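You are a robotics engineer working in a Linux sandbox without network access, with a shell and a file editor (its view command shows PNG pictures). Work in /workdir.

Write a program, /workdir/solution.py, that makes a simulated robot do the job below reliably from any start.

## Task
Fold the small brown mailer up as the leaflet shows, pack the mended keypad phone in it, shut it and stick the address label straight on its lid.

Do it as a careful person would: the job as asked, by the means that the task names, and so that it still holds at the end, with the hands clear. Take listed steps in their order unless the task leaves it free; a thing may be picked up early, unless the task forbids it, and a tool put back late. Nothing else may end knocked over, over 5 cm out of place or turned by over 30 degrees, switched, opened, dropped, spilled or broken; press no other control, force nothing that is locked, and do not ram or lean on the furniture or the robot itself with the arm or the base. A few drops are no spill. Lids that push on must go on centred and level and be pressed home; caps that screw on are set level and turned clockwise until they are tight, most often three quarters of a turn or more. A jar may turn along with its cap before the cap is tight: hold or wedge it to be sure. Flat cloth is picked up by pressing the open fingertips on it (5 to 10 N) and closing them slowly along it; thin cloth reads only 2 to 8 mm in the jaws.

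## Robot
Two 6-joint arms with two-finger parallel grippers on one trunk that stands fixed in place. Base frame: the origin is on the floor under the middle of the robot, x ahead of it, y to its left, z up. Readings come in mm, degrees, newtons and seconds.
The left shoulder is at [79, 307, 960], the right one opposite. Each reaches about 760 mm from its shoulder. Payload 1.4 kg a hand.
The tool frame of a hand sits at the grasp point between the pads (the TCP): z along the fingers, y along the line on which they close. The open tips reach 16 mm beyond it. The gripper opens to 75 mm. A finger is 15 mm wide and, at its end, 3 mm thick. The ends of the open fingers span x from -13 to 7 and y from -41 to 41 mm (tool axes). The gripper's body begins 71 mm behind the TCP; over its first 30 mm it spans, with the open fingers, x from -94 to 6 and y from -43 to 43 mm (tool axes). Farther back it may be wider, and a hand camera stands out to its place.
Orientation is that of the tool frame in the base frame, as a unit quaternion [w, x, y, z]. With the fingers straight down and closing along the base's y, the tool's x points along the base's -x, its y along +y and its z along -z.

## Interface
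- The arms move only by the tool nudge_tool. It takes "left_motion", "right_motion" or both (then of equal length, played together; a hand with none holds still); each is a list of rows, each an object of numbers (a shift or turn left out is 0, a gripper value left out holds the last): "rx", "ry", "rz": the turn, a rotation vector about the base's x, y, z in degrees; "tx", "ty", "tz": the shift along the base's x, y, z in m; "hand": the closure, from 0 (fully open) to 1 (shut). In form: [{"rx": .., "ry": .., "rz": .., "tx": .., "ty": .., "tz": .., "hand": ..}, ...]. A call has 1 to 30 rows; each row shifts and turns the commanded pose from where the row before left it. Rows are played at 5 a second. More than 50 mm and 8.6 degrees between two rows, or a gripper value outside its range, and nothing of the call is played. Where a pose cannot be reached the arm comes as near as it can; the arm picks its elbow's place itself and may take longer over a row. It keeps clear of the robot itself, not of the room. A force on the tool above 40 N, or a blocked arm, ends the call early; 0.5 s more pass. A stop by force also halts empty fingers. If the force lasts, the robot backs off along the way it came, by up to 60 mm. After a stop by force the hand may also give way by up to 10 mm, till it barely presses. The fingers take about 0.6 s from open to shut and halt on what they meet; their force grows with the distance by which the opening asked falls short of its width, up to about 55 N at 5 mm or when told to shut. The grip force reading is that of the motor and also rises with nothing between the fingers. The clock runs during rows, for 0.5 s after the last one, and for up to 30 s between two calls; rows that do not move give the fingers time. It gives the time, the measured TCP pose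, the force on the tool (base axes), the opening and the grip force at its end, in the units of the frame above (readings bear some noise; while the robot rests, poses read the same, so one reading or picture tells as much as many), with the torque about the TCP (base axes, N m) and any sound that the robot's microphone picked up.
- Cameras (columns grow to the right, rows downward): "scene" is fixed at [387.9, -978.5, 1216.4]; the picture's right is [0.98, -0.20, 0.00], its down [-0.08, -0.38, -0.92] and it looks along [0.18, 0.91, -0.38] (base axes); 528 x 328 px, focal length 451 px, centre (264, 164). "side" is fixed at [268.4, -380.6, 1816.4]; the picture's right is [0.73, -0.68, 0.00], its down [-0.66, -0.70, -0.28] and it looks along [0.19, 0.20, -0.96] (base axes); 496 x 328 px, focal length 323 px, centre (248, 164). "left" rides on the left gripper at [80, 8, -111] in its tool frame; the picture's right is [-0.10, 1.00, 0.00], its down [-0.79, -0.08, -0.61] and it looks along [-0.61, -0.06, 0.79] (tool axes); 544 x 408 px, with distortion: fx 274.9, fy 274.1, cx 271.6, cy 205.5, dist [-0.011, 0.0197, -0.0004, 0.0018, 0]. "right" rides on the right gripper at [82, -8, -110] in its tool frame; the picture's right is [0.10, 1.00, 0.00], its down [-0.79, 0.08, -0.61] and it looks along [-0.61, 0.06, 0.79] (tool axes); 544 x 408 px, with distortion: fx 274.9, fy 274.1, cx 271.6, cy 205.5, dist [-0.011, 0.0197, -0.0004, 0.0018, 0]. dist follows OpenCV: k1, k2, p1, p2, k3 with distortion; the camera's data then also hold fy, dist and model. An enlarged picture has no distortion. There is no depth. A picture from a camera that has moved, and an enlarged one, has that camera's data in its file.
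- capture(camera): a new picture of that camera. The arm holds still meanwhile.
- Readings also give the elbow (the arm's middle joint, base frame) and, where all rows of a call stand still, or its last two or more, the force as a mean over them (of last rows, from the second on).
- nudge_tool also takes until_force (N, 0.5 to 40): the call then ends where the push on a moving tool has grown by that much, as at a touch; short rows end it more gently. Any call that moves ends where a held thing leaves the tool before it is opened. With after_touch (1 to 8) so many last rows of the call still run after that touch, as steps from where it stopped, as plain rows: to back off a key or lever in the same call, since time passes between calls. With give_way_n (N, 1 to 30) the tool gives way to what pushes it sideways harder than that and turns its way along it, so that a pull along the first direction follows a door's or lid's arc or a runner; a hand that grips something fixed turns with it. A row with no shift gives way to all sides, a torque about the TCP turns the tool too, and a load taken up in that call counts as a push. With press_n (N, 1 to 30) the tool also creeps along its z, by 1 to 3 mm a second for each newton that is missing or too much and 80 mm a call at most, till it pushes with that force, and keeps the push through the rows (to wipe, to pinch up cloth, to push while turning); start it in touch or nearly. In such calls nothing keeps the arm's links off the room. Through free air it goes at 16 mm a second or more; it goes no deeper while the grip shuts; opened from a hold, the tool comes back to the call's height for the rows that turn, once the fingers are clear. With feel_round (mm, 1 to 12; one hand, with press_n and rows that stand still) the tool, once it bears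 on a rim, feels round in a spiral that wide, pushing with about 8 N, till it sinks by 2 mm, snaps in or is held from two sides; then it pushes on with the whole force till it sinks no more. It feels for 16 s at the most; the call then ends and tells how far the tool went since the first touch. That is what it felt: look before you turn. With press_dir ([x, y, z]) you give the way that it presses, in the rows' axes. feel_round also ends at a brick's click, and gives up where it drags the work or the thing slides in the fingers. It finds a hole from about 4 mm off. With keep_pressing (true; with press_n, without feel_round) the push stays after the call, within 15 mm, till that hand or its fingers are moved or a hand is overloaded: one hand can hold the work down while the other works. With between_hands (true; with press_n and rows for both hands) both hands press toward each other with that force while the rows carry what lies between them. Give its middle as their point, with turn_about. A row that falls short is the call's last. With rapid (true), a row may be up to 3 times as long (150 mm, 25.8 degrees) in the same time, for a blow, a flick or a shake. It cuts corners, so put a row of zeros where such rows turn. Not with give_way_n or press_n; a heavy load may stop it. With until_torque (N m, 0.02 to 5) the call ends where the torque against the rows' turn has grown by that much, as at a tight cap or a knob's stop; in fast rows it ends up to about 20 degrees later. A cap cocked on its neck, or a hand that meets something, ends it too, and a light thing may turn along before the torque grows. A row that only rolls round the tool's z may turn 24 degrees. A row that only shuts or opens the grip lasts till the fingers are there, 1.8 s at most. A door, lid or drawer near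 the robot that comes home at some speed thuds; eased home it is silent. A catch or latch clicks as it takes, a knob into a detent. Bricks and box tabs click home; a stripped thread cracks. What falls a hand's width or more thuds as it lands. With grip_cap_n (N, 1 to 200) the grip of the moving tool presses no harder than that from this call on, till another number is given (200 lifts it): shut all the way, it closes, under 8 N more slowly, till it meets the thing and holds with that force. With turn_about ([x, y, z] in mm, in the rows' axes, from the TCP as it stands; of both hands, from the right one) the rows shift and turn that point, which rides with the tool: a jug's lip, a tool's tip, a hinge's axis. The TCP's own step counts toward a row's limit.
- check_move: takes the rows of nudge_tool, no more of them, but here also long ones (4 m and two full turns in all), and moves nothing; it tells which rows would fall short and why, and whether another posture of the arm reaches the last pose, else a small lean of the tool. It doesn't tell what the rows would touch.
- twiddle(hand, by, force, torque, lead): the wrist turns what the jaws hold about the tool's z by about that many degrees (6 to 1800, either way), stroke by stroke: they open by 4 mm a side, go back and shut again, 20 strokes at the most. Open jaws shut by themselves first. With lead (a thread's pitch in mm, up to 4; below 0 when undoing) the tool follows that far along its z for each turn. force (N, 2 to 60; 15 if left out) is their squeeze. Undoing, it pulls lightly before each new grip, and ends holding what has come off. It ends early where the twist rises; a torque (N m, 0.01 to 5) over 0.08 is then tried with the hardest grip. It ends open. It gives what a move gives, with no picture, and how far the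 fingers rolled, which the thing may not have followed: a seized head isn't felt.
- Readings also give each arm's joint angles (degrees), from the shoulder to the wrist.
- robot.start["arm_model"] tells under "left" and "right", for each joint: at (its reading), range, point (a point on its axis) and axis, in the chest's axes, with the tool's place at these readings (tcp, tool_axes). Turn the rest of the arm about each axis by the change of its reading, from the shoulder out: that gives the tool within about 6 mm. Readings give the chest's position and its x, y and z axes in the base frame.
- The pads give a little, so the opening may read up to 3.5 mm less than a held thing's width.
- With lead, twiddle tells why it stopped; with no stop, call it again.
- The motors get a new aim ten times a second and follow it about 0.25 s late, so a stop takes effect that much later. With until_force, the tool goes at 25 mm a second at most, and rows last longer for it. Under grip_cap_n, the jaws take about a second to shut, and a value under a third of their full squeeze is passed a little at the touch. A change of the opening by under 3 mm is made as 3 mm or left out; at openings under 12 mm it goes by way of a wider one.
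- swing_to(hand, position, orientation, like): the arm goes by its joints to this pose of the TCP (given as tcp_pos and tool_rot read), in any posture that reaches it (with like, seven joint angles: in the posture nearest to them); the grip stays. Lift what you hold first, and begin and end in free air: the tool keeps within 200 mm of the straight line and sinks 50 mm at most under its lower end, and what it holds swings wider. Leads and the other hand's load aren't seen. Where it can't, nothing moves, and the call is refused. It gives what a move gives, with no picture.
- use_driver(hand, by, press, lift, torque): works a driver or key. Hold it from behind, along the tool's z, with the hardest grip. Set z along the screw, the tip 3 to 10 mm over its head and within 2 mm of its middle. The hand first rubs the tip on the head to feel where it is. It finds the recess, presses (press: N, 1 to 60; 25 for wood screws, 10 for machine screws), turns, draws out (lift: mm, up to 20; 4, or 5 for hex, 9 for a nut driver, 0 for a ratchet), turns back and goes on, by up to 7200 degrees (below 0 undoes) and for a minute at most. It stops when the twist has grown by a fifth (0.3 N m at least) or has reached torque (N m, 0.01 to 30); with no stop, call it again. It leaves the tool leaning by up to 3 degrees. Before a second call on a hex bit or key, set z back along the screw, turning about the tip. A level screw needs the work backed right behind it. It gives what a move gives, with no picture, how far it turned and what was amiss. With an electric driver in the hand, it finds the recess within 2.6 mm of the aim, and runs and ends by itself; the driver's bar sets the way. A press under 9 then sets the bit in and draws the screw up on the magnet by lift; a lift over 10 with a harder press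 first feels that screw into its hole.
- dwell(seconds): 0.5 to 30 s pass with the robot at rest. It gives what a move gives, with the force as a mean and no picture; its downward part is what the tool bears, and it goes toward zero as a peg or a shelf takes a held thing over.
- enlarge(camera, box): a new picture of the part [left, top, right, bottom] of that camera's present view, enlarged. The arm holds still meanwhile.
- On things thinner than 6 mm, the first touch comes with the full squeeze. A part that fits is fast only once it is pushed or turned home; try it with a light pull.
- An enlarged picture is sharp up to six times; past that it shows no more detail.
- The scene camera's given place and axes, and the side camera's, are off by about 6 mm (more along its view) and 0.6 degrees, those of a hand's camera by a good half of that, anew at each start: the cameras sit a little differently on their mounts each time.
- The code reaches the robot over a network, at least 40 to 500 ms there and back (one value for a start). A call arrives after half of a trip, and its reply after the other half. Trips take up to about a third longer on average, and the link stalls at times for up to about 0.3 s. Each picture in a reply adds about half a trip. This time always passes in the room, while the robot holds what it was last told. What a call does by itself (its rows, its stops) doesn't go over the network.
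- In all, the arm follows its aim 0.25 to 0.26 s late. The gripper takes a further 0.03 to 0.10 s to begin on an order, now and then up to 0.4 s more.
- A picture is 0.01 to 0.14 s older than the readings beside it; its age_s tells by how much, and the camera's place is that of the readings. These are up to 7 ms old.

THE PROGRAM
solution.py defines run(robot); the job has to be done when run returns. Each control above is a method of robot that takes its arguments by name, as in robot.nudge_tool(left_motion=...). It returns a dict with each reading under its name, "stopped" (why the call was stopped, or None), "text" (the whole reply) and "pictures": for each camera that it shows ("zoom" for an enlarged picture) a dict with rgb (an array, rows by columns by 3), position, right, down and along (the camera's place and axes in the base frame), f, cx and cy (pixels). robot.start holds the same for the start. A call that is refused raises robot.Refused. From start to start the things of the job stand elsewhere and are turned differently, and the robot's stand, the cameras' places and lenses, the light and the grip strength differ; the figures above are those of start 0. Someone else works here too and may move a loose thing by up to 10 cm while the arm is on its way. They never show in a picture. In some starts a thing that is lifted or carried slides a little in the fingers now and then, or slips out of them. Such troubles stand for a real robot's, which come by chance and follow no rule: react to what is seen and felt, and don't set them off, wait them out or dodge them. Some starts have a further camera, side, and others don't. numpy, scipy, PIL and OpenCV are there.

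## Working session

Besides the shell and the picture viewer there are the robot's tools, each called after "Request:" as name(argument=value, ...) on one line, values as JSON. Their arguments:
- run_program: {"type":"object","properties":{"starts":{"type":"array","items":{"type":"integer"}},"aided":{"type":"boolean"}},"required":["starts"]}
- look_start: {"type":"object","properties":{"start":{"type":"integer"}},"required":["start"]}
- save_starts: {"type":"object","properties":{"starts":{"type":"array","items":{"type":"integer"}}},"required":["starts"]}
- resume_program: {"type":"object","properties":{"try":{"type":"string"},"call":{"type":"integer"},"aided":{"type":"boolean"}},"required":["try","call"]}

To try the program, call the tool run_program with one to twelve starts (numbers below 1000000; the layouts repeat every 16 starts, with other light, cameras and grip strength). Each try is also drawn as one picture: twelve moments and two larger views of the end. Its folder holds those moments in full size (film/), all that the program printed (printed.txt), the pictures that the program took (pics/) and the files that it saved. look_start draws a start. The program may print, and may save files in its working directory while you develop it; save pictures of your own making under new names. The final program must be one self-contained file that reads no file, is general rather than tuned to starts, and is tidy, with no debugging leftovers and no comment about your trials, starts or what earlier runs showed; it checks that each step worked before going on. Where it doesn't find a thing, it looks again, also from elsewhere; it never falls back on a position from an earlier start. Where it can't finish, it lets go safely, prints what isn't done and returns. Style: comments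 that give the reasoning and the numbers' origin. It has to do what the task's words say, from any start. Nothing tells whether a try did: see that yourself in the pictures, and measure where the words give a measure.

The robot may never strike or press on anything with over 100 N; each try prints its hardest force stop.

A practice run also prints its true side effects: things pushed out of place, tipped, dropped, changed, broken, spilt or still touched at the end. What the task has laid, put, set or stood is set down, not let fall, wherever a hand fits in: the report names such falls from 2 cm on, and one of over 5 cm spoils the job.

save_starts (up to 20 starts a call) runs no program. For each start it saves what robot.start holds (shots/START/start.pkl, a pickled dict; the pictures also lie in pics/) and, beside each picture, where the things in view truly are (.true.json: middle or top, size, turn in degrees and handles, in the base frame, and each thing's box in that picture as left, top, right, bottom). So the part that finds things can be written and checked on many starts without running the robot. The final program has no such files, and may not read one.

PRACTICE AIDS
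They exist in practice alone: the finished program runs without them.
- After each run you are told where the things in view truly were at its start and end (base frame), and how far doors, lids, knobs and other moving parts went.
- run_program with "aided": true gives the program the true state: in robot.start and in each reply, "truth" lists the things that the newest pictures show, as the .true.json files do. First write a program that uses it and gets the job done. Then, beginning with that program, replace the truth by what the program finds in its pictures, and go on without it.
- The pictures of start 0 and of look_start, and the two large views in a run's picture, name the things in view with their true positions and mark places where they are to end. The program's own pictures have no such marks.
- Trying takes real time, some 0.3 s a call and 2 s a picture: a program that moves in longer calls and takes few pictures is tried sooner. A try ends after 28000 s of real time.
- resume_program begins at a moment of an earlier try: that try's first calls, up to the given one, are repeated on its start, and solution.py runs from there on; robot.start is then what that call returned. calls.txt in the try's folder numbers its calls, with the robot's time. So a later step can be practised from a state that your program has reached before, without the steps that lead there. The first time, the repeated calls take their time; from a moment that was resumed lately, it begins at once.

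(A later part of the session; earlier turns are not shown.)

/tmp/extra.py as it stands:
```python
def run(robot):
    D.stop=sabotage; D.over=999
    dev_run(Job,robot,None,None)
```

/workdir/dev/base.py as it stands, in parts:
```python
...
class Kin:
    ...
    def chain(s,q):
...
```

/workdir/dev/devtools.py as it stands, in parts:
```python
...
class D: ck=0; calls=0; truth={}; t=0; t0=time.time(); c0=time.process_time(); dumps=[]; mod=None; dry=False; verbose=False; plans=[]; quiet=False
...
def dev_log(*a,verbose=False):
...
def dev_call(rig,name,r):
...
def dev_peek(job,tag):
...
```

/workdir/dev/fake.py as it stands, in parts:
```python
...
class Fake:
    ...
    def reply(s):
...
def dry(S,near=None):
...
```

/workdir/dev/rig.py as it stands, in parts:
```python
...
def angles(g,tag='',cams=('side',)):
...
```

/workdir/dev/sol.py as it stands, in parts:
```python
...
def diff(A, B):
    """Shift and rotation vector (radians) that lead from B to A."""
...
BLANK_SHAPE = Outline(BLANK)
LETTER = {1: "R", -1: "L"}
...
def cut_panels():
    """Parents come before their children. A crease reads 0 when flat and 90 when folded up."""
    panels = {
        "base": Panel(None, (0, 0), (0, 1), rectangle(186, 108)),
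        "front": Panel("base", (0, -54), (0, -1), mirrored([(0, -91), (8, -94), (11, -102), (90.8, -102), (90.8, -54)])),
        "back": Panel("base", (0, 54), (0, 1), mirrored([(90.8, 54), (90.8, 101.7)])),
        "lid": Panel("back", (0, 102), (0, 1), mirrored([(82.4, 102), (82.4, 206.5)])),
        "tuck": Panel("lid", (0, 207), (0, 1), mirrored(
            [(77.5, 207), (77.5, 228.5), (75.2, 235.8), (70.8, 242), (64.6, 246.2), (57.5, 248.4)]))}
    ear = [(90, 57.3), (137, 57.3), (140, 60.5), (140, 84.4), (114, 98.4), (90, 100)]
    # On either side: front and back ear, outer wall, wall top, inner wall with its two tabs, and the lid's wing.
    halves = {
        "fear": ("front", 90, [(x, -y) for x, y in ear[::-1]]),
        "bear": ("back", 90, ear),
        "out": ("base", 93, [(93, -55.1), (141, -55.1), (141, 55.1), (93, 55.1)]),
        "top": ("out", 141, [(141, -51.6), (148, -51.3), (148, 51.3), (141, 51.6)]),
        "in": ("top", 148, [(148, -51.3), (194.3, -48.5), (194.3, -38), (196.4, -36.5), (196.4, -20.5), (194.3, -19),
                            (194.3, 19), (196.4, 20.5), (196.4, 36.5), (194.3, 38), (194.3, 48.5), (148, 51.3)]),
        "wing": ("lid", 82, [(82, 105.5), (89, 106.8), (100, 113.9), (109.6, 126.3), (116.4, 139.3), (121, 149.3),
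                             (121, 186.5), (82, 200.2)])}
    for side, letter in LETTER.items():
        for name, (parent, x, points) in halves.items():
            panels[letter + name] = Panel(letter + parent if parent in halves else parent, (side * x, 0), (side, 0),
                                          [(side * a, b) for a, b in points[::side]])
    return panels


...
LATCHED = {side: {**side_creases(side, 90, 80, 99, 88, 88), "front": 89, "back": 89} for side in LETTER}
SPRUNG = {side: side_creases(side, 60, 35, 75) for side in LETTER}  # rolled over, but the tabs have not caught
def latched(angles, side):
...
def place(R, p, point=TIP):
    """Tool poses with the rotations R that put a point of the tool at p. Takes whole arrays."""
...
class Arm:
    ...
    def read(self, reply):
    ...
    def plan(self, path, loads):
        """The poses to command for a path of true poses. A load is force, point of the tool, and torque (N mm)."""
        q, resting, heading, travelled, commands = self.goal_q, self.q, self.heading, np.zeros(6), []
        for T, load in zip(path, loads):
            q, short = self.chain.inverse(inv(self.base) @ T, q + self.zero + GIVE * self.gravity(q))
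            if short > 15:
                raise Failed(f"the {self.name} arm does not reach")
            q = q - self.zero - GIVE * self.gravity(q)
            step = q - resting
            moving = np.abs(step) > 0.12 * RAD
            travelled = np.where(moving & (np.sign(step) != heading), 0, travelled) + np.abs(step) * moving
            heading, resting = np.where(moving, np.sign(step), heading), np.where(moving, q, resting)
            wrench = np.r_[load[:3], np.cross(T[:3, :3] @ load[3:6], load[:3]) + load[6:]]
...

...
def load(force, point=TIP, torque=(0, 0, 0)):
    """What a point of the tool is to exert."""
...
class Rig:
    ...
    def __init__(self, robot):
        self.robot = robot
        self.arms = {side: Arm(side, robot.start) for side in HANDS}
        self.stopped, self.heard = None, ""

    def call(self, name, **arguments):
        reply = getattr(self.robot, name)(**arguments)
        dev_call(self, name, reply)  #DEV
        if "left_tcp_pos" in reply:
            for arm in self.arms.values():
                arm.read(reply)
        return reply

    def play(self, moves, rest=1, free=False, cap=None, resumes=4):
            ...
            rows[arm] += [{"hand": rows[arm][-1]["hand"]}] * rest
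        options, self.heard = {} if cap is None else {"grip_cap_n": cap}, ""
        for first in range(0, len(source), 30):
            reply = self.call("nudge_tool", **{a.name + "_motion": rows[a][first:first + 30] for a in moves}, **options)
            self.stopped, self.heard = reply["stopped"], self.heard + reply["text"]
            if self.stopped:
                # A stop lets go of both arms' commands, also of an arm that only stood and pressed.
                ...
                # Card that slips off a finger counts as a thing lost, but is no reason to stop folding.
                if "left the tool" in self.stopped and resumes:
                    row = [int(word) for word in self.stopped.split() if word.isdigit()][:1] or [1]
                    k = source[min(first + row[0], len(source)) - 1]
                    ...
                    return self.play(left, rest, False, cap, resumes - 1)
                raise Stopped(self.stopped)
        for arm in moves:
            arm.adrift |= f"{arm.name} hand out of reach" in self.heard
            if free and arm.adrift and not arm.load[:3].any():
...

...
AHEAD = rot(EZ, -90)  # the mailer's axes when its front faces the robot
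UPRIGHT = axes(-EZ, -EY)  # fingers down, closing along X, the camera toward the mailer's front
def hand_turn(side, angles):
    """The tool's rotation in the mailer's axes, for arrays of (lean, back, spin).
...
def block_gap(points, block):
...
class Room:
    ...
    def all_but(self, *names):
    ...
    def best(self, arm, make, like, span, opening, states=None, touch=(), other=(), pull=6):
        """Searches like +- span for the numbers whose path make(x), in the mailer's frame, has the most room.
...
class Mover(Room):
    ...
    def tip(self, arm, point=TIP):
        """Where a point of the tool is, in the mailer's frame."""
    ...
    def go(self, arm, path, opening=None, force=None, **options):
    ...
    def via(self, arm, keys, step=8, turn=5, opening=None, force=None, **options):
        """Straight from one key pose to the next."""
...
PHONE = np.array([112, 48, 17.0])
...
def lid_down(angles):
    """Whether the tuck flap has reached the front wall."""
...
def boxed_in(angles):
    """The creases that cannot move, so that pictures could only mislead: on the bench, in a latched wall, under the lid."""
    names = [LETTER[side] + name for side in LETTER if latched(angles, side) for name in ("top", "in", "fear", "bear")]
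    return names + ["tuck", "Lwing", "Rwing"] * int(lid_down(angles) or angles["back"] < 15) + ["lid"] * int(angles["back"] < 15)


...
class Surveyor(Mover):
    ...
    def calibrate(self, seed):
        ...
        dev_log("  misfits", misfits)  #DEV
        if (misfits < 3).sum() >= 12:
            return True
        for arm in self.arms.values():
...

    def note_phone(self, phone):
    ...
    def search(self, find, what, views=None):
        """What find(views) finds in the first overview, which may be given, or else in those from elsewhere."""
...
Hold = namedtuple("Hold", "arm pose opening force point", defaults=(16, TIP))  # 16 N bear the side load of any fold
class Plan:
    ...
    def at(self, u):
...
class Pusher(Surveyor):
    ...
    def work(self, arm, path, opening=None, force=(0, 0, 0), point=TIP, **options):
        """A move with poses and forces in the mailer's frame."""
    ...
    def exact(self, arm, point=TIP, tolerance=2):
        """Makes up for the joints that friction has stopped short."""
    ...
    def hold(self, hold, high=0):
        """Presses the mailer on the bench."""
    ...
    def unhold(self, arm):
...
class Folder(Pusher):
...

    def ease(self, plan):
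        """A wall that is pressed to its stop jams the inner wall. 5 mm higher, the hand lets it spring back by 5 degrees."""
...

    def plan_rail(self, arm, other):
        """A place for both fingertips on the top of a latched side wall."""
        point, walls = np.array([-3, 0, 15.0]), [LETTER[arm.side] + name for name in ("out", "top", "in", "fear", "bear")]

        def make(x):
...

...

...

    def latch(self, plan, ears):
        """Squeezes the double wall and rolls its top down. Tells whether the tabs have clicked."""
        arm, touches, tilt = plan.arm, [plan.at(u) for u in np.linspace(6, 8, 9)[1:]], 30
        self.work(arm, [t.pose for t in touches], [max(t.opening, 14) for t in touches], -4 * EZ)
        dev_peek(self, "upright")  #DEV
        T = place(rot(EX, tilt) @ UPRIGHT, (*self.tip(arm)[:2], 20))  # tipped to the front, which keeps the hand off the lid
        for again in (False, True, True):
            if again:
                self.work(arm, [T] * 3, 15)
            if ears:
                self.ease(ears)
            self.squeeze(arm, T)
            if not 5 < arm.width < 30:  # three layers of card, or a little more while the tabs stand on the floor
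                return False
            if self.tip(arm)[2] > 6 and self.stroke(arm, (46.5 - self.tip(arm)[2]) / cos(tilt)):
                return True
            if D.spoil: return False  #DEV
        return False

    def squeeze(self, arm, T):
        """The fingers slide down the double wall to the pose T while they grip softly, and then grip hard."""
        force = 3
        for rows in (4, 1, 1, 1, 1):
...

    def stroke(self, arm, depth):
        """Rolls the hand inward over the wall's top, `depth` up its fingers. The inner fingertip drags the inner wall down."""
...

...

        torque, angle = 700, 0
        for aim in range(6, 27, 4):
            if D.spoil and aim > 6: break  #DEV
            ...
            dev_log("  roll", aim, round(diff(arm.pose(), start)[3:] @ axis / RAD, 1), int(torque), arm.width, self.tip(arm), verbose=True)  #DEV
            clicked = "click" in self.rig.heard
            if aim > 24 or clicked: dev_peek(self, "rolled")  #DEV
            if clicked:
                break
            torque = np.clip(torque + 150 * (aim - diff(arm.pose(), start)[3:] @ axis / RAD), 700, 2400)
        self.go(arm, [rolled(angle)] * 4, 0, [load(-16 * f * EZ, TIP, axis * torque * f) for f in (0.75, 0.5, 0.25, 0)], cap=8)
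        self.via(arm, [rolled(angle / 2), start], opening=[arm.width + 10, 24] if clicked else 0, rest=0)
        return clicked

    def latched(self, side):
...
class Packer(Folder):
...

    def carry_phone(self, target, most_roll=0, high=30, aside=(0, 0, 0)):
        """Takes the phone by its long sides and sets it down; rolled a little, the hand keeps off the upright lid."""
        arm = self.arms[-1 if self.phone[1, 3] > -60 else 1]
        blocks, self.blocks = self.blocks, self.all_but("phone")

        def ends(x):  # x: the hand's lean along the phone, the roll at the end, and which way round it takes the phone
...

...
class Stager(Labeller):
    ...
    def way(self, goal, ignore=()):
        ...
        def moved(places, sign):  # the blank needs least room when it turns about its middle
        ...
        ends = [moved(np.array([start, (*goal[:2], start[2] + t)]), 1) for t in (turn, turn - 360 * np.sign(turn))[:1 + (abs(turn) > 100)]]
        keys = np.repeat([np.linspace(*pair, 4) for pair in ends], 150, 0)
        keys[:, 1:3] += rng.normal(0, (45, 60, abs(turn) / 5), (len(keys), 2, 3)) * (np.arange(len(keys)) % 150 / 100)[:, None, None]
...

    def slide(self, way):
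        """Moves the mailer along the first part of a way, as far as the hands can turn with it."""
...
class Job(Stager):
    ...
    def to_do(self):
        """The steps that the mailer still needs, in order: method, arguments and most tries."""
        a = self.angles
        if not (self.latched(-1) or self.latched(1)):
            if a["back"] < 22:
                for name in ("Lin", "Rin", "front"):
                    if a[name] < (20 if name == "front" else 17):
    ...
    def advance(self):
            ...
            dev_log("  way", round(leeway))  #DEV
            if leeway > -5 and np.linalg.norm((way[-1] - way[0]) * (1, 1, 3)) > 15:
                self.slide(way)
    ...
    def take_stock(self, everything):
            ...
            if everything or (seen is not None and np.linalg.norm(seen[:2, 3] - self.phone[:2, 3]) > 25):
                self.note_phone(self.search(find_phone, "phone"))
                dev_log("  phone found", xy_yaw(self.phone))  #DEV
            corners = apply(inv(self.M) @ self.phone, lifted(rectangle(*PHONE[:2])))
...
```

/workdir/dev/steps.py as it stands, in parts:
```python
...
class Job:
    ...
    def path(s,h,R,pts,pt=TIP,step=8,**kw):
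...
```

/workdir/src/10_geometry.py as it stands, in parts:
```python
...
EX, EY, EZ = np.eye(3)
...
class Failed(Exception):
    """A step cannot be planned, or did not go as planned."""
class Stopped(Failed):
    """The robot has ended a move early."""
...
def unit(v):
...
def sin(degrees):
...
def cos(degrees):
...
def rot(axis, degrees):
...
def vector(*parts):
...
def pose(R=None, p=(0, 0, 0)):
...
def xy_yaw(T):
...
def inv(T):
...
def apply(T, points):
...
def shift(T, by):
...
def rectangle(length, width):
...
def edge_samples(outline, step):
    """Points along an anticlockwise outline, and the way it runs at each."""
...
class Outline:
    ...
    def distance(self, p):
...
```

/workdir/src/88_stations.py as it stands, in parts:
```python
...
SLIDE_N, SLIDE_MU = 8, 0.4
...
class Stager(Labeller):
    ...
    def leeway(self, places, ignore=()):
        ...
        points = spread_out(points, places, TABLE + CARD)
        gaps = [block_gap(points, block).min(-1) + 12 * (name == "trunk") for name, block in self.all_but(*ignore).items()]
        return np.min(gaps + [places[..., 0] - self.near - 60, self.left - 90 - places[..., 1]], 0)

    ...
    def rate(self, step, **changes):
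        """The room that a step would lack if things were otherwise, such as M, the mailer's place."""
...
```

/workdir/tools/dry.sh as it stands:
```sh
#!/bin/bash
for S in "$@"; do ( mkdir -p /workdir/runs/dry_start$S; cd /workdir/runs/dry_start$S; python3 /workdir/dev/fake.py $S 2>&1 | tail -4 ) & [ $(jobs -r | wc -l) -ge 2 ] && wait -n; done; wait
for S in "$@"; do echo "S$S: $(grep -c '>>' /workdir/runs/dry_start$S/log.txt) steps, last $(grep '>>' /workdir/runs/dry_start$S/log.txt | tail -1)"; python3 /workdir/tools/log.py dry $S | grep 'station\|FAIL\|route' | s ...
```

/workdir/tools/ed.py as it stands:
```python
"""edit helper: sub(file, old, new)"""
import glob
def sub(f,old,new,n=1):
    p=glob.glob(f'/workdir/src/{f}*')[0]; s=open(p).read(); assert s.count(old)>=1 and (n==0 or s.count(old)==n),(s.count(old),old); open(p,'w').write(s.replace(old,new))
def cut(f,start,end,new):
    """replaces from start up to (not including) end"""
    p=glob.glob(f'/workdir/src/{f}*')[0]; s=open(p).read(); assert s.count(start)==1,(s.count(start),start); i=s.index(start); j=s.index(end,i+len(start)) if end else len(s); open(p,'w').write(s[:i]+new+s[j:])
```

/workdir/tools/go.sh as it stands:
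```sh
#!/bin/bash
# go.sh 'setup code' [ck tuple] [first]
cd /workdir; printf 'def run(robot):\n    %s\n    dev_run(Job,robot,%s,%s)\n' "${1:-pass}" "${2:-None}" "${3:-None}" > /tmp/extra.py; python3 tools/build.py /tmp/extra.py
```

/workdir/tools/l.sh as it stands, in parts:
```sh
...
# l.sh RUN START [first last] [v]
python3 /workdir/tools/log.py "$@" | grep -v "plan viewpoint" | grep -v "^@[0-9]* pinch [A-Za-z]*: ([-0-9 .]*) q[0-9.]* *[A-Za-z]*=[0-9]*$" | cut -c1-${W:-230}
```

```bash
cd /workdir; cat > /tmp/e1.py <<'EOF'
import sys; sys.path.insert(0,'/workdir/tools')
from ed import *
# latched walls stay fixed in the tracker
sub('60','''for name in ("top", "in", "fear", "bear")]
    return names''','''for name in ("out", "top", "in", "fear", "bear")]
    return names''')
sub('60','''    for side, letter in LETTER.items():
        if name == letter + "out" and min(angles[letter + "fear"], angles[letter + "bear"]) > 60:
            states = states * (not latched(angles, side)) + [{**angles, **LATCHED[side]}, {**angles, **SPRUNG[side]}]
    return states * (name not in boxed_in(angles))''','''    states *= name not in boxed_in(angles)
    for side, letter in LETTER.items():
        if name == letter + "out" and min(angles[letter + "fear"], angles[letter + "bear"]) > 60 and not lid_down(angles):
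            states += [{**angles, **LATCHED[side]}, {**angles, **SPRUNG[side]}]
    return states''')
# clicks are counted
sub('30','''        self.stopped, self.heard = None, ""
''','''        self.clicks = 0
''')
sub('30','''        dev_call(self, name, reply)  #DEV
''','''        dev_call(self, name, reply)  #DEV
        self.clicks += "click" in reply["text"]
''')
sub('30','''        options, self.heard = {} if cap is None else {"grip_cap_n": cap}, ""''','''        options, heard = {} if cap is None else {"grip_cap_n": cap}, ""''')
sub('30','''            self.stopped, self.heard = reply["stopped"], self.heard + reply["text"]
            if self.stopped:''','''            stopped, heard = reply["stopped"], heard + reply["text"]
            if stopped:''')
sub('30','''"left the tool" in self.stopped and resumes:
                    row = [int(word) for word in self.stopped.split()''','''"left the tool" in stopped and resumes:
                    row = [int(word) for word in stopped.split()''')
sub('30','raise Stopped(self.stopped)','raise Stopped(stopped)')
sub('30','hand out of reach" in self.heard','hand out of reach" in heard')
sub('30','''            if short > 15:
''','''            if short > (15 if T is path[-1] else 60):  # on the way, it may come as near as it can
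''')
cut('80','    def ease(self, plan):','    def plan_rail','''    def ease(self, plan, rise):
        """A wall that is pressed to its stop jams the inner wall. Each mm that the hand rises lets it spring back 1.5 degrees."""
        arm, point = plan.arm, plan.at(0).point
        self.go(arm, [shift(arm.pose(), rise * EZ)] * 3, force=[load(arm.load[:3] * share, point) for share in (0.6, 0.2, 0)])
        self.exact(arm, point, 1.5)
        dev_log("  eased", apply(arm.pose(), point) - apply(arm.goal, point), verbose=True)  #DEV
        dev_peek(self, "eased")  #DEV

''')
cut('80','    def latch(self, plan, ears):','    def squeeze','''    def latch(self, plan, ears):
        """Squeezes the double wall and rolls its top down, each stroke a little farther. Tells whether the tabs have clicked."""
        arm, touches, tilt, clicks = plan.arm, [plan.at(u) for u in np.linspace(6, 8, 9)[1:]], 30, self.rig.clicks
        self.work(arm, [t.pose for t in touches], [max(t.opening, 14) for t in touches], -4 * EZ)
        dev_peek(self, "upright")  #DEV
        T = place(rot(EX, tilt) @ UPRIGHT, (*self.tip(arm)[:2], 20))  # tipped to the front, which keeps the hand off the lid
        for attempt, rise in enumerate((3.5, 2, 0, 0, 0)):
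            if attempt:
                self.work(arm, [T] * 3, 15)
            if ears and rise:
                self.ease(ears, rise)
            self.squeeze(arm, T)
            if not 5 < arm.width < 30:  # three layers of card, or a little more while the tabs stand on the floor
                break
            if self.rig.clicks == clicks and self.tip(arm)[2] > 6:
                self.stroke(arm, (46.5 - self.tip(arm)[2]) / cos(tilt))
            if self.rig.clicks > clicks:
                break
            if D.spoil: break  #DEV
        return self.rig.clicks > clicks

''')
sub('80','''        torque, angle = 700, 0
''','''        torque, angle, clicks = 700, 0, self.rig.clicks
''')
sub('80','''            clicked = "click" in self.rig.heard
            if aim > 24 or clicked: dev_peek(self, "rolled")  #DEV
            if clicked:
''','''            if aim > 24 or self.rig.clicks > clicks: dev_peek(self, "rolled")  #DEV
            if self.rig.clicks > clicks:
''')
sub('80','''opening=[arm.width + 10, 24] if clicked else 0, rest=0)
        return clicked
''','''opening=[arm.width + 10, 24] if self.rig.clicks > clicks else 0, rest=0)
''')
# leeway
sub('88','''        gaps = [block_gap(points, block).min(-1) + 12 * (name == "trunk") for name, block in self.all_but(*ignore).items()]
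        return np.min(gaps + [places[..., 0] - self.near - 60, self.left - 90 - places[..., 1]], 0)''','''        gaps = [places[..., 0] - self.near - 60, self.left - 90 - places[..., 1]]
        for name, block in self.all_but(*ignore).items():
            gap = block_gap(points, block)  # each point of the rim that is inside a thing counts as 8 mm too deep
            gaps.append(gap.min(-1) + (12 if name == "trunk" else -8 * (gap == 0).sum(-1)))
        return np.min(gaps, 0)''')
sub('90','''            if leeway > -5 and np.linalg.norm''','''            if (leeway > -5 or self.rate(step) == np.inf) and np.linalg.norm''')
# calibration
sub('70','''        if (misfits < 3).sum() >= 12:
''','''        agreeing = [arm for (arm, *_), misfit in zip(sightings, misfits) if misfit < 3]
        if len(agreeing) >= len(sightings) - 1 and min(map(agreeing.count, self.arms.values())) >= 5:
''')
# phone out of reach
sub('85','''    def carry_phone(self, target''','''    def phone_hand(self):
        return self.arms[-1 if self.phone[1, 3] > -60 else 1]

    def carry_phone(self, target''')
sub('85','''        arm = self.arms[-1 if self.phone[1, 3] > -60 else 1]
        blocks, self.blocks = self.blocks, self.all_but("phone")
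''','''        arm, blocks, self.blocks = self.phone_hand(), self.blocks, self.all_but("phone")
''')
open('/workdir/src/88_stations.py','a').write('''
    def beyond_grip(self, phone):
        """Whether a phone lies so far out that the hand, which may only lean along it, cannot take it."""
        far = np.linalg.norm((phone[:3, 3] - self.phone_hand().chain.points[0])[:2]) > 520
        return far and self.rate(lambda: self.carry_phone(phone), phone=phone) > 12

    def draw_phone(self):
        """Draws the phone nearer under the fingertips, which may slant any way for this."""
        arm, rim = self.phone_hand(), edge_samples(rectangle(*PHONE[:2]), 16)[0]
        ways = [far * vector(-cos(a), sin(a), 0) for far in (50, 75, 100, 125) for a in (0, 25, -25, 50, -50, 75, -75)]
        for way in ways:
            points = np.vstack([apply(shift(self.phone, way * share), rim) for share in (0.5, 1)])
            gaps = [BLANK_SHAPE.distance(apply(inv(self.M), points))] + [block_gap(points, b) for b in self.all_but("phone").values()]
            if np.min(gaps) > 4 and points[:, 1].max() < self.left and not self.beyond_grip(shift(self.phone, way)):
                break
        else:
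            raise Failed("there is no room to draw the phone nearer")
        tips = apply(self.phone, PHONE[2] * EZ) + np.array([35 * EZ, 0 * EZ, way])

        def make(x):
            return inv(self.M) @ place((AHEAD @ hand_turn(arm.side, x))[:, None], tips)

        blocks, self.blocks = self.blocks, self.all_but("phone")
        try:
            _, start, end = self.best(arm, make, [0, 35, 0], [35, 25, 70], 0)[0]
        finally:
            self.blocks = blocks
        yield
        self.hold(Hold(arm, start, 0, SLIDE_N))
        self.via(arm, [self.M @ end], force=SLIDE_N * (SLIDE_MU * unit(way) - EZ))
        self.go(arm, [arm.pose()] * 2, 0, [-SLIDE_N / 2 * EZ, 0 * EZ], rest=0)
        self.unhold(arm)
        self.note_phone(self.search(find_phone, "phone"))
        dev_log("  drawn", way, xy_yaw(self.phone))  #DEV
''')
sub('90','''        a = self.angles
''','''        a = self.angles
        if not self.packed and self.beyond_grip(self.phone):
            yield "draw_phone", (), 4
''')
sub('90','''                self.note_phone(self.search(find_phone, "phone"))
''','''                with suppress(Lost):  # the lid may hide it; the hand looks again before it takes it
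                    self.note_phone(self.search(find_phone, "phone"))
''')
EOF
python3 /tmp/e1.py; head -24 src/10_geometry.py; grep -n "heard\|\.stopped" src/*.py dev/devtools.py dev/fake.py; sed -n 1,80p dev/fake.py
```

```text
"""Fold the mailer, pack the phone, shut the lid and stick the address label on it.

The hand cameras first find the flat blank, whose known outline also calibrates both arms. From then on the
program goes round one loop: look at the mailer (its place and the angle of every crease), pick the first step of
the leaflet that is not yet done, plan it against a model of arms, card and surroundings, and do it. So every step
is checked by the next look, and repeated where it did not take.

Units are mm, degrees and N. A pose is a 4x4 matrix. The mailer's frame has its origin in the middle of the base's
upper face, X to the right wall, Y to the back wall and Z up. "side" is +1 for right and -1 for left.
"""
from collections import Counter, namedtuple
from copy import copy

import cv2
import numpy as np
from scipy.optimize import least_squares
from scipy.spatial import cKDTree
from scipy.spatial.transform import Rotation

RAD = np.pi / 180
EX, EY, EZ = np.eye(3)
TABLE = 740.0  # height of the bench, as the fixed cameras see it; the calibration refers both arms to it
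TRUNK = 162.0  # the x of the robot's front
CARD = 3.0  # thickness of the card
src/30_arm.py:218:        options, heard = {} if cap is None else {"grip_cap_n": cap}, ""
src/30_arm.py:221:            stopped, heard = reply["stopped"], heard + reply["text"]
src/30_arm.py:236:            arm.adrift |= f"{arm.name} hand out of reach" in heard
dev/fake.py:9:        r={'stopped':None,'text':'heard: click' if not os.environ.get('MISS') or s.job.tries['roll_side',(1 if s.job.latched(-1) else -1,)]>1 else '','t':s.t}
"""Dry run: a perfect robot, and a look that takes every step as done."""
import sys; sys.path.insert(0,'/workdir/dev')
from data import *
import sol,os
class Fake:
    class Refused(Exception): pass
    def __init__(s,S): s.start=start(S); s.w={'left':75.,'right':75.}; s.job=None; s.t=0; s.thing=3.; s.rows=0
    def reply(s):
        r={'stopped':None,'text':'heard: click' if not os.environ.get('MISS') or s.job.tries['roll_side',(1 if s.job.latched(-1) else -1,)]>1 else '','t':s.t}
        for a in s.job.arms.values():
            q=getattr(a,'goal_q',a.q); T=a.chain.forward(q); x,y,z,w=Rotation.from_matrix(T[:3,:3]).as_quat()
            r.update({a.name+'_tcp_pos':T[:3,3],a.name+'_tool_rot':[w,x,y,z],a.name+'_joint angles':np.insert(np.degrees(q),2,0),a.name+'_width':s.w[a.name]})
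        return r
    def nudge_tool(s,**k):
        names=[f.name for f in traceback.extract_stack()]
        for h in s.w:
            if h+'_motion' in k:
                rows=k[h+'_motion']; assert 1<=len(rows)<=30 and all(np.isfinite(list(r.values())).all() for r in rows); n=len(rows)
                s.w[h]=max(75*(1-rows[-1]['hand']),8 if 'latch' in names else 48 if 'carry_phone' in names else 66*(s.w[h]>70 and k.get('grip_cap_n')==6))
        s.t+=n*.2+.5; return s.reply()
    def dwell(s,seconds): s.t+=seconds; return s.reply()
    def swing_to(s,**k): return s.reply()
    def capture(s,camera): return {'pictures':{camera:s.start['pictures'][camera]}}
    def enlarge(s,camera,box): return {'pictures':{'zoom':s.start['pictures'][camera]}}
def dry(S,near=None):
    r=Fake(S); j=Job(r); r.job=j; th=things(S); D.dry=True; D.quiet=False
    j.M=tpose(th['small brown mailer']); P=tpose(th['mended keypad phone']); P[2,3]=740; j.note_phone(P); L=tpose(th['address label']); L[2,3]=815; j.note_label(L)
    j.near,j.left,*f=BENCH[S%16]; j.blocks["leaflet"]=(level(*f,740)@about((0,0,0),EX,60)@pose(None,(0,LEAFLET[1]/2,-40)),np.r_[LEAFLET/2,40])
    for a in j.arms.values(): a.learn=lambda:None
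    return j
BENCH={1:(262,300,700,-50,-90),2:(182,344,603,5,-104),3:(174,248,634,-89,-98),4:(290,396,722,-23,-94),5:(286,308,726,-1,-98),6:(326,352,774,47,-88),8:(330,404,810,7,-86),9:(270,448,686,93,-94),11:(282,392,734,65,-92),12:(278,348,718,62,-84),13:(226,400,670,83,-86),15:(278,392,742,-48,-100)}
sol.read_mailer=lambda v,M,A,*a: sol.Reading(M,dict(A),1)
sol.Labeller.label_on_lid=lambda s,v: np.zeros(3)
def _phone(*a):
    f=sys._getframe(1).f_locals
    return f['target'] if len(a)>1 else D.job.phone
sol.find_phone=_phone
sol.find_label=lambda *a: D.job.label
sol.fit_label=lambda v,m,x,*a: (np.array(x),1)
if __name__=='__main__':
    for f in ('log.txt','verbose.txt'): open(f,'w')
    D.job=j=dry(int(sys.argv[1])); j.park(); j.finish(); j.report()
```

```bash
cd /workdir; python3 - <<'EOF'
import sys; sys.path.insert(0,'/workdir/tools')
from ed import *
sub('10','from copy import copy\n','from contextlib import suppress\nfrom copy import copy\n')
s=open('dev/fake.py').read()
s=s.replace("'heard: click' if not os.environ.get('MISS') or s.job.tries['roll_side',(1 if s.job.latched(-1) else -1,)]>1 else ''","'heard: click' if 'stroke' in [f.name for f in traceback.extract_stack()] and (not os.environ.get('MISS') or s.job.tries['roll_side',(1 if s.job.latched(-1) else -1,)]>1) else ''")
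s=s.replace("return {'pictures':","return {'text':'','pictures':").replace("BENCH={","BENCH={0:(286,244,754,-151,-82),7:(150,396,674,60,-90),")
s=s.replace("P[2,3]=740;","P[2,3]=740; P[:2,3]+=eval(os.environ.get('PH','0,0'));")
s=s.replace("    return f['target'] if len(a)>1 else D.job.phone","    g=sys._getframe(2)\n    if g.f_code.co_name=='draw_phone': return shift(D.job.phone,g.f_locals['way'])\n    return f['target'] if len(a)>1 else D.job.phone")
open('dev/fake.py','w').write(s)
EOF
grep -n "reply\[" dev/devtools.py | head -3; python3 tools/build.py only; time PH=98,2 N=4 tools/dry.sh 0; grep -n "draw\|phone" runs/dry_start0/verbose.txt | head -24 | cut -c1-150; N=5 tools/dry.sh 9 3 2
```

```text
2640 lines
Done.
S0: 28 steps, last >> stick_label @0
draw_phone:  station [400 -111 -90] 16.0 -> ((5.4), ([410, -50, -94])) 14; no place for the phone -31 17; way 55; (410 -50 -94.) 
fold_wing -1: station [410 -50 -94] inf -> (0.0, ([410, 10, -88])) 1; way 64; (410 10 -88.) 
6:  phone seen [ 0.  0. -0.]
7:  plan carry_phone left [-28   0   0] reach -59 bench 9 leaflet 15
8:>> draw_phone @0
9:  plan carry_phone left [-28   0   0] reach -26 bench 9 trunk 45
10:  plan carry_phone left [-28   0   0] reach -22 bench 9 trunk 45
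11:  plan carry_phone left [-28   0   0] reach -37 bench 9 leaflet 39
12:  plan carry_phone left [-28   0   0] reach -25 bench 9 trunk 45
13:  plan carry_phone left [-28   0   0] reach -52 bench 9 leaflet 18
14:  plan carry_phone left [-28   0   0] reach -34 bench 9 trunk 45
15:  plan carry_phone left [-28   0   0] reach -69 leaflet -1 bench 9
16:  plan carry_phone left [-28   0   0] reach -10 bench 9 trunk 46
17:  plan carry_phone left [-28   0   0] reach -3 bench 9 trunk 46
18:  plan draw_phone left [ 4 46 -8] reach 10 bench 20 trunk 46
19:  plan carry_phone left [-28   0   0] reach -22 bench 9 trunk 45
20:  plan carry_phone left [-28   0   0] reach -25 bench 9 trunk 45
21:  plan carry_phone left [-28   0   0] reach -34 bench 9 trunk 45
22:  plan carry_phone left [-28   0   0] reach -26 bench 9 trunk 45
23:  plan carry_phone left [-28   0   0] reach -22 bench 9 trunk 45
24:  plan carry_phone left [-28   0   0] reach -37 bench 9 leaflet 39
25:  plan carry_phone left [-28   0   0] reach -25 bench 9 trunk 45
26:  plan carry_phone left [-28   0   0] reach -52 bench 9 leaflet 18
27:  plan carry_phone left [-28   0   0] reach -34 bench 9 trunk 45
28:  plan carry_phone left [-28   0   0] reach -69 leaflet -1 bench 9
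29:  plan carry_phone left [-28   0   0] reach -10 bench 9 trunk 46
Done.
Done.
Done.
S9: 37 steps, last >> stick_label @0
pinch Lin: station [444 127 -108] 67.0 -> ((9.6), ([410, 100, -67])) 14; move phone [350 400 0]; phone lies [0 0 0]; (444 127 -108.) 
pinch Lin: station [444 127 -108] 67.0 -> ((9.6), ([410, 100, -67])) 14; way 23; (410 100 -67.) 
pinch front:  station [410 100 -67] inf -> ((9.6), ([410, 100, -91])) 14; way 22; (410 100 -91.) 
fold_ear 1 back:   station [410 100 -91] inf -> ((7.7), ([430, 100, -79])) 14; way 25; (430 100 -79.) 
fold_ear 1 front:    station [430 100 -79] inf -> ((10.9), ([390, 100, -91])) 14; way 23; (390 100 -91.) 
S3: 28 steps, last >> stick_label @0
pinch Lin: station [346 -104 108] inf -> ((7.9), ([370, 40, -85])) 14; move phone [224 190 -90]; phone lies [0 0 0]; (346 -104 108.) 
pinch Lin: station [346 -104 108] inf -> ((7.9), ([370, 40, -85])) 14; way 14; (373 -5 -173.) 
pinch Lin: station [373.3 -5.1 -173.1] inf -> ((7.9), ([370, 40, -85])) 14; way 14; (366 37 -95.) 
raise_back: station [366 37.3 -94.8] 11.0 -> (0.0, ([410, 10, -88])) 1; way 37; (410 10 -88.) 
S2: 34 steps, last >> stick_label @0
pinch Lin: station [384 17 117] inf -> ((17.1), ([370, 130, -64])) 14; move phone [592 295 120]; phone lies [0 0 0]; (384 17 117.) 
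pinch Lin: station [384 17 117] inf -> ((17.1), ([370, 130, -64])) 14; no place for the phone -11 0; way -16;  (361 108 -163.) 
pinch Lin: station [360.7 107.8 -163.4] inf -> ((17.1), ([370, 130, -64])) 14; move phone [607 295 120]; phone lies [0 0 0]; (361 108 -163.) 
pinch Lin: station [360.7 107.8 -163.4] inf -> ((17.1), ([370, 130, -64])) 14; no place for the phone -13 0; way 13; (357 128 -86.) 
lift_front:  station [357.3 127.8 -86.1] 22.0 -> ((17.1), ([370, 130, -64])) 14; no place for the phone 2 0; way 13; (370 130 -64.) 
real	0m42.849s
user	0m42.852s
sys	0m0.214s
```

```bash
cd /workdir; python3 - <<'EOF'
import sys; sys.path.insert(0,'/workdir/tools')
from ed import *
cut('88','        keys = np.repeat([np.linspace(*pair, 4)','    def slide','''        keys, t = np.array([np.linspace(*pair, 4) for pair in ends]), np.linspace(0, 1, 7)[1:, None]
        allowance = max(0, 15 - self.leeway(start, ignore)) * np.linspace(1, -1, 3 * len(t)).clip(0)  # to get out of a tight spot
        for spread in (1.5, 0.6, 0.3):
            keys = np.repeat(keys, 150, 0)
            keys[:, 1:3] += rng.normal(0, (45, 60, abs(turn) / 5), (len(keys), 2, 3)) * spread * (np.arange(len(keys)) % 150 / 150)[:, None, None]
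            ways = moved((keys[:, :-1, None] * (1 - t) + keys[:, 1:, None] * t).reshape(len(keys), -1, 3), -1)
            leeway = (self.leeway(ways, ignore) + allowance).min(1)
            lengths = np.linalg.norm(np.diff(keys, axis=1) * (1, 1, 2), axis=-1).sum(1)
            merit = (np.minimum(leeway, 20) - lengths / 40).reshape(-1, 150)
            keys, k = keys[merit.argmax(1) + 150 * np.arange(len(merit))], merit.argmax()
            if leeway[k] > 12:
                break
        return np.vstack([start, ways[k]]), leeway[k]

''')
EOF
python3 tools/build.py only; time N=7 tools/dry.sh 2 9; cat > /tmp/w/lw.py <<'EOF'
import sys; sys.path.insert(0,'/workdir/dev')
import os; os.chdir('/tmp/w')
from fake import *
S=int(sys.argv[1]); D.job=j=dry(S); D.quiet=True
goal=np.array(eval(sys.argv[2]),float)
w,l=j.way(goal,['phone']); print(l, xy_yaw(j.label), xy_yaw(j.phone))
for p in w[::2]: print(p.round(), {n:round(float(j.leeway(p,[k for k in j.blocks if k!=n]))) for n in j.blocks})
EOF
python3 /tmp/w/lw.py 2 "370,130,-64"
```

```text
2644 lines
Done.
Done.
S2: 34 steps, last >> stick_label @0
pinch Lin: station [384 17 117] inf -> ((17.1), ([370, 130, -64])) 14; move phone [592 295 120]; phone lies [0 0 0]; (384 17 117.) 
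pinch Lin: station [384 17 117] inf -> ((17.1), ([370, 130, -64])) 14; no place for the phone -11 0; way -16;  (361 108 -163.) 
pinch Lin: station [360.7 107.8 -163.4] inf -> ((17.1), ([370, 130, -64])) 14; move phone [607 295 120]; phone lies [0 0 0]; (361 108 -163.) 
pinch Lin: station [360.7 107.8 -163.4] inf -> ((17.1), ([370, 130, -64])) 14; no place for the phone -13 0; way 13; (357 128 -86.) 
lift_front:  station [357.3 127.8 -86.1] 22.0 -> ((17.1), ([370, 130, -64])) 14; no place for the phone 2 0; way 13; (370 130 -64.) 
raise_back: station [370 130 -64] 17.0 -> (0.0, ([410, 10, -88])) 1; move phone [247 -50 -90]; phone lies [0 0 0]; (370 130 -64.) 
raise_back: station [370 130 -64] 17.0 -> (0.0, ([410, 10, -88])) 1; way 38; (410 10 -88.) 
S9: 37 steps, last >> stick_label @0
pinch Lin: station [444 127 -108] 67.0 -> ((9.6), ([410, 100, -67])) 14; move phone [350 400 0]; phone lies [0 0 0]; (444 127 -108.) 
pinch Lin: station [444 127 -108] 67.0 -> ((9.6), ([410, 100, -67])) 14; way 23; (410 100 -67.) 
pinch front:  station [410 100 -67] inf -> ((9.6), ([410, 100, -91])) 14; way 22; (410 100 -91.) 
fold_ear 1 back:   station [410 100 -91] inf -> ((7.7), ([430, 100, -79])) 14; way 25; (430 100 -79.) 
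fold_ear 1 front:    station [430 100 -79] inf -> ((10.9), ([390, 100, -91])) 14; way 23; (390 100 -91.) 
roll_side -1:   station [390 100 -91] 18.0 -> ((12.8), ([430, 100, -79])) 14; way 23; (430 100 -79.) 
lift_side 1:    station [430 100 -79] inf -> ((20.8), ([390, 190, -58])) 14; move phone [305 -35 -90]; phone lies [0 0 0]; (430 100 -79.) 
15.0 [ 354. -321. -101.] [ 402.  243. -157.]
[384.  17. 117.] {'trunk': 12, 'phone': 11, 'feeder': 98, 'label': 138, 'leaflet': 55}
[387.  53. 140.] {'trunk': 28, 'phone': 8, 'feeder': 96, 'label': 130, 'leaflet': 28}
[385.  84. 164.] {'trunk': 36, 'phone': 4, 'feeder': 92, 'label': 141, 'leaflet': 33}
[381. 108. 187.] {'trunk': 33, 'phone': -8, 'feeder': 113, 'label': 139, 'leaflet': 44}
[369. 121. 205.] {'trunk': 24, 'phone': -48, 'feeder': 127, 'label': 127, 'leaflet': 49}
[358. 130. 222.] {'trunk': 35, 'phone': -120, 'feeder': 116, 'label': 116, 'leaflet': 27}
[350. 137. 240.] {'trunk': 57, 'phone': -120, 'feeder': 108, 'label': 108, 'leaflet': 23}
[352. 135. 259.] {'trunk': 85, 'phone': -96, 'feeder': 110, 'label': 110, 'leaflet': 25}
[359. 132. 277.] {'trunk': 97, 'phone': -96, 'feeder': 117, 'label': 117, 'leaflet': 16}
[370. 130. 296.] {'trunk': 82, 'phone': -112, 'feeder': 124, 'label': 124, 'leaflet': 26}
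real	3m43.058s
user	4m54.651s
sys	0m0.860s
```

```bash
cd /workdir; python3 tools/log.py dry 9 | grep 'station\|FAIL\|route' | sed 's/@0 //; s/plan [a-zA-Z_ ]*-[0-9]*;//g' | cut -c1-150 | tail -n +7; grep -n "def sabotage" -A22 dev/devtools.py; tools/go.sh 'D.stop=sabotage; D.over=999'
```

```text
lift_side 1:    station [430 100 -79] inf -> ((20.8), ([390, 190, -58])) 14; move phone [305 -35 -90]; phone lies [0 0 0]; (430 100 -79.) 
lift_side 1:    station [430 100 -79] inf -> ((20.8), ([390, 190, -58])) 14; way 31; (390 190 -58.) 
roll_side 1:    station [390 190 -58] 21.0 -> ((10.4), ([410, 130, -76])) 14; move phone [395 415 0]; phone lies [0 0 0]; (390 190 -58.) 
roll_side 1:    station [390 190 -58] 21.0 -> ((10.4), ([410, 130, -76])) 14; way 61; (410 130 -76.) 
pack: station [410 130 -76] 10.0 -> (0.0, ([410, 10, -88])) 1; way 25; (410 10 -88.) 
fold_wing -1:   station [410 10 -88] inf -> ((10.0), ([410, 130, -76])) 14; way 39; (410 130 -76.) 
shut_lid: station [410 130 -76] 10.0 -> (0.0, ([410, 10, -88])) 1; way 32; (410 10 -88.) 
113:def sabotage(n,*a):
114-    "spoils the first roll of each side in layouts whose mailer starts turned past 90 degrees"
115-    if not hasattr(D,'mode'):
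116-        M=D.job.M; y=np.degrees(np.arctan2(M[1,0],M[0,0])); D.mode='spoil' if y>getattr(D,'over',90) else 'none'
117-    D.spoil=n=='roll_side' and D.job.tries[n,a]==0 and D.mode=='spoil'; D.peek=n in('roll_side','stick_label')
118-    return n!='pinch' and D.job.tries[n,a]>=3+(n!='roll_side') or D.job.slides[n,a]>=6
2649 lines
```

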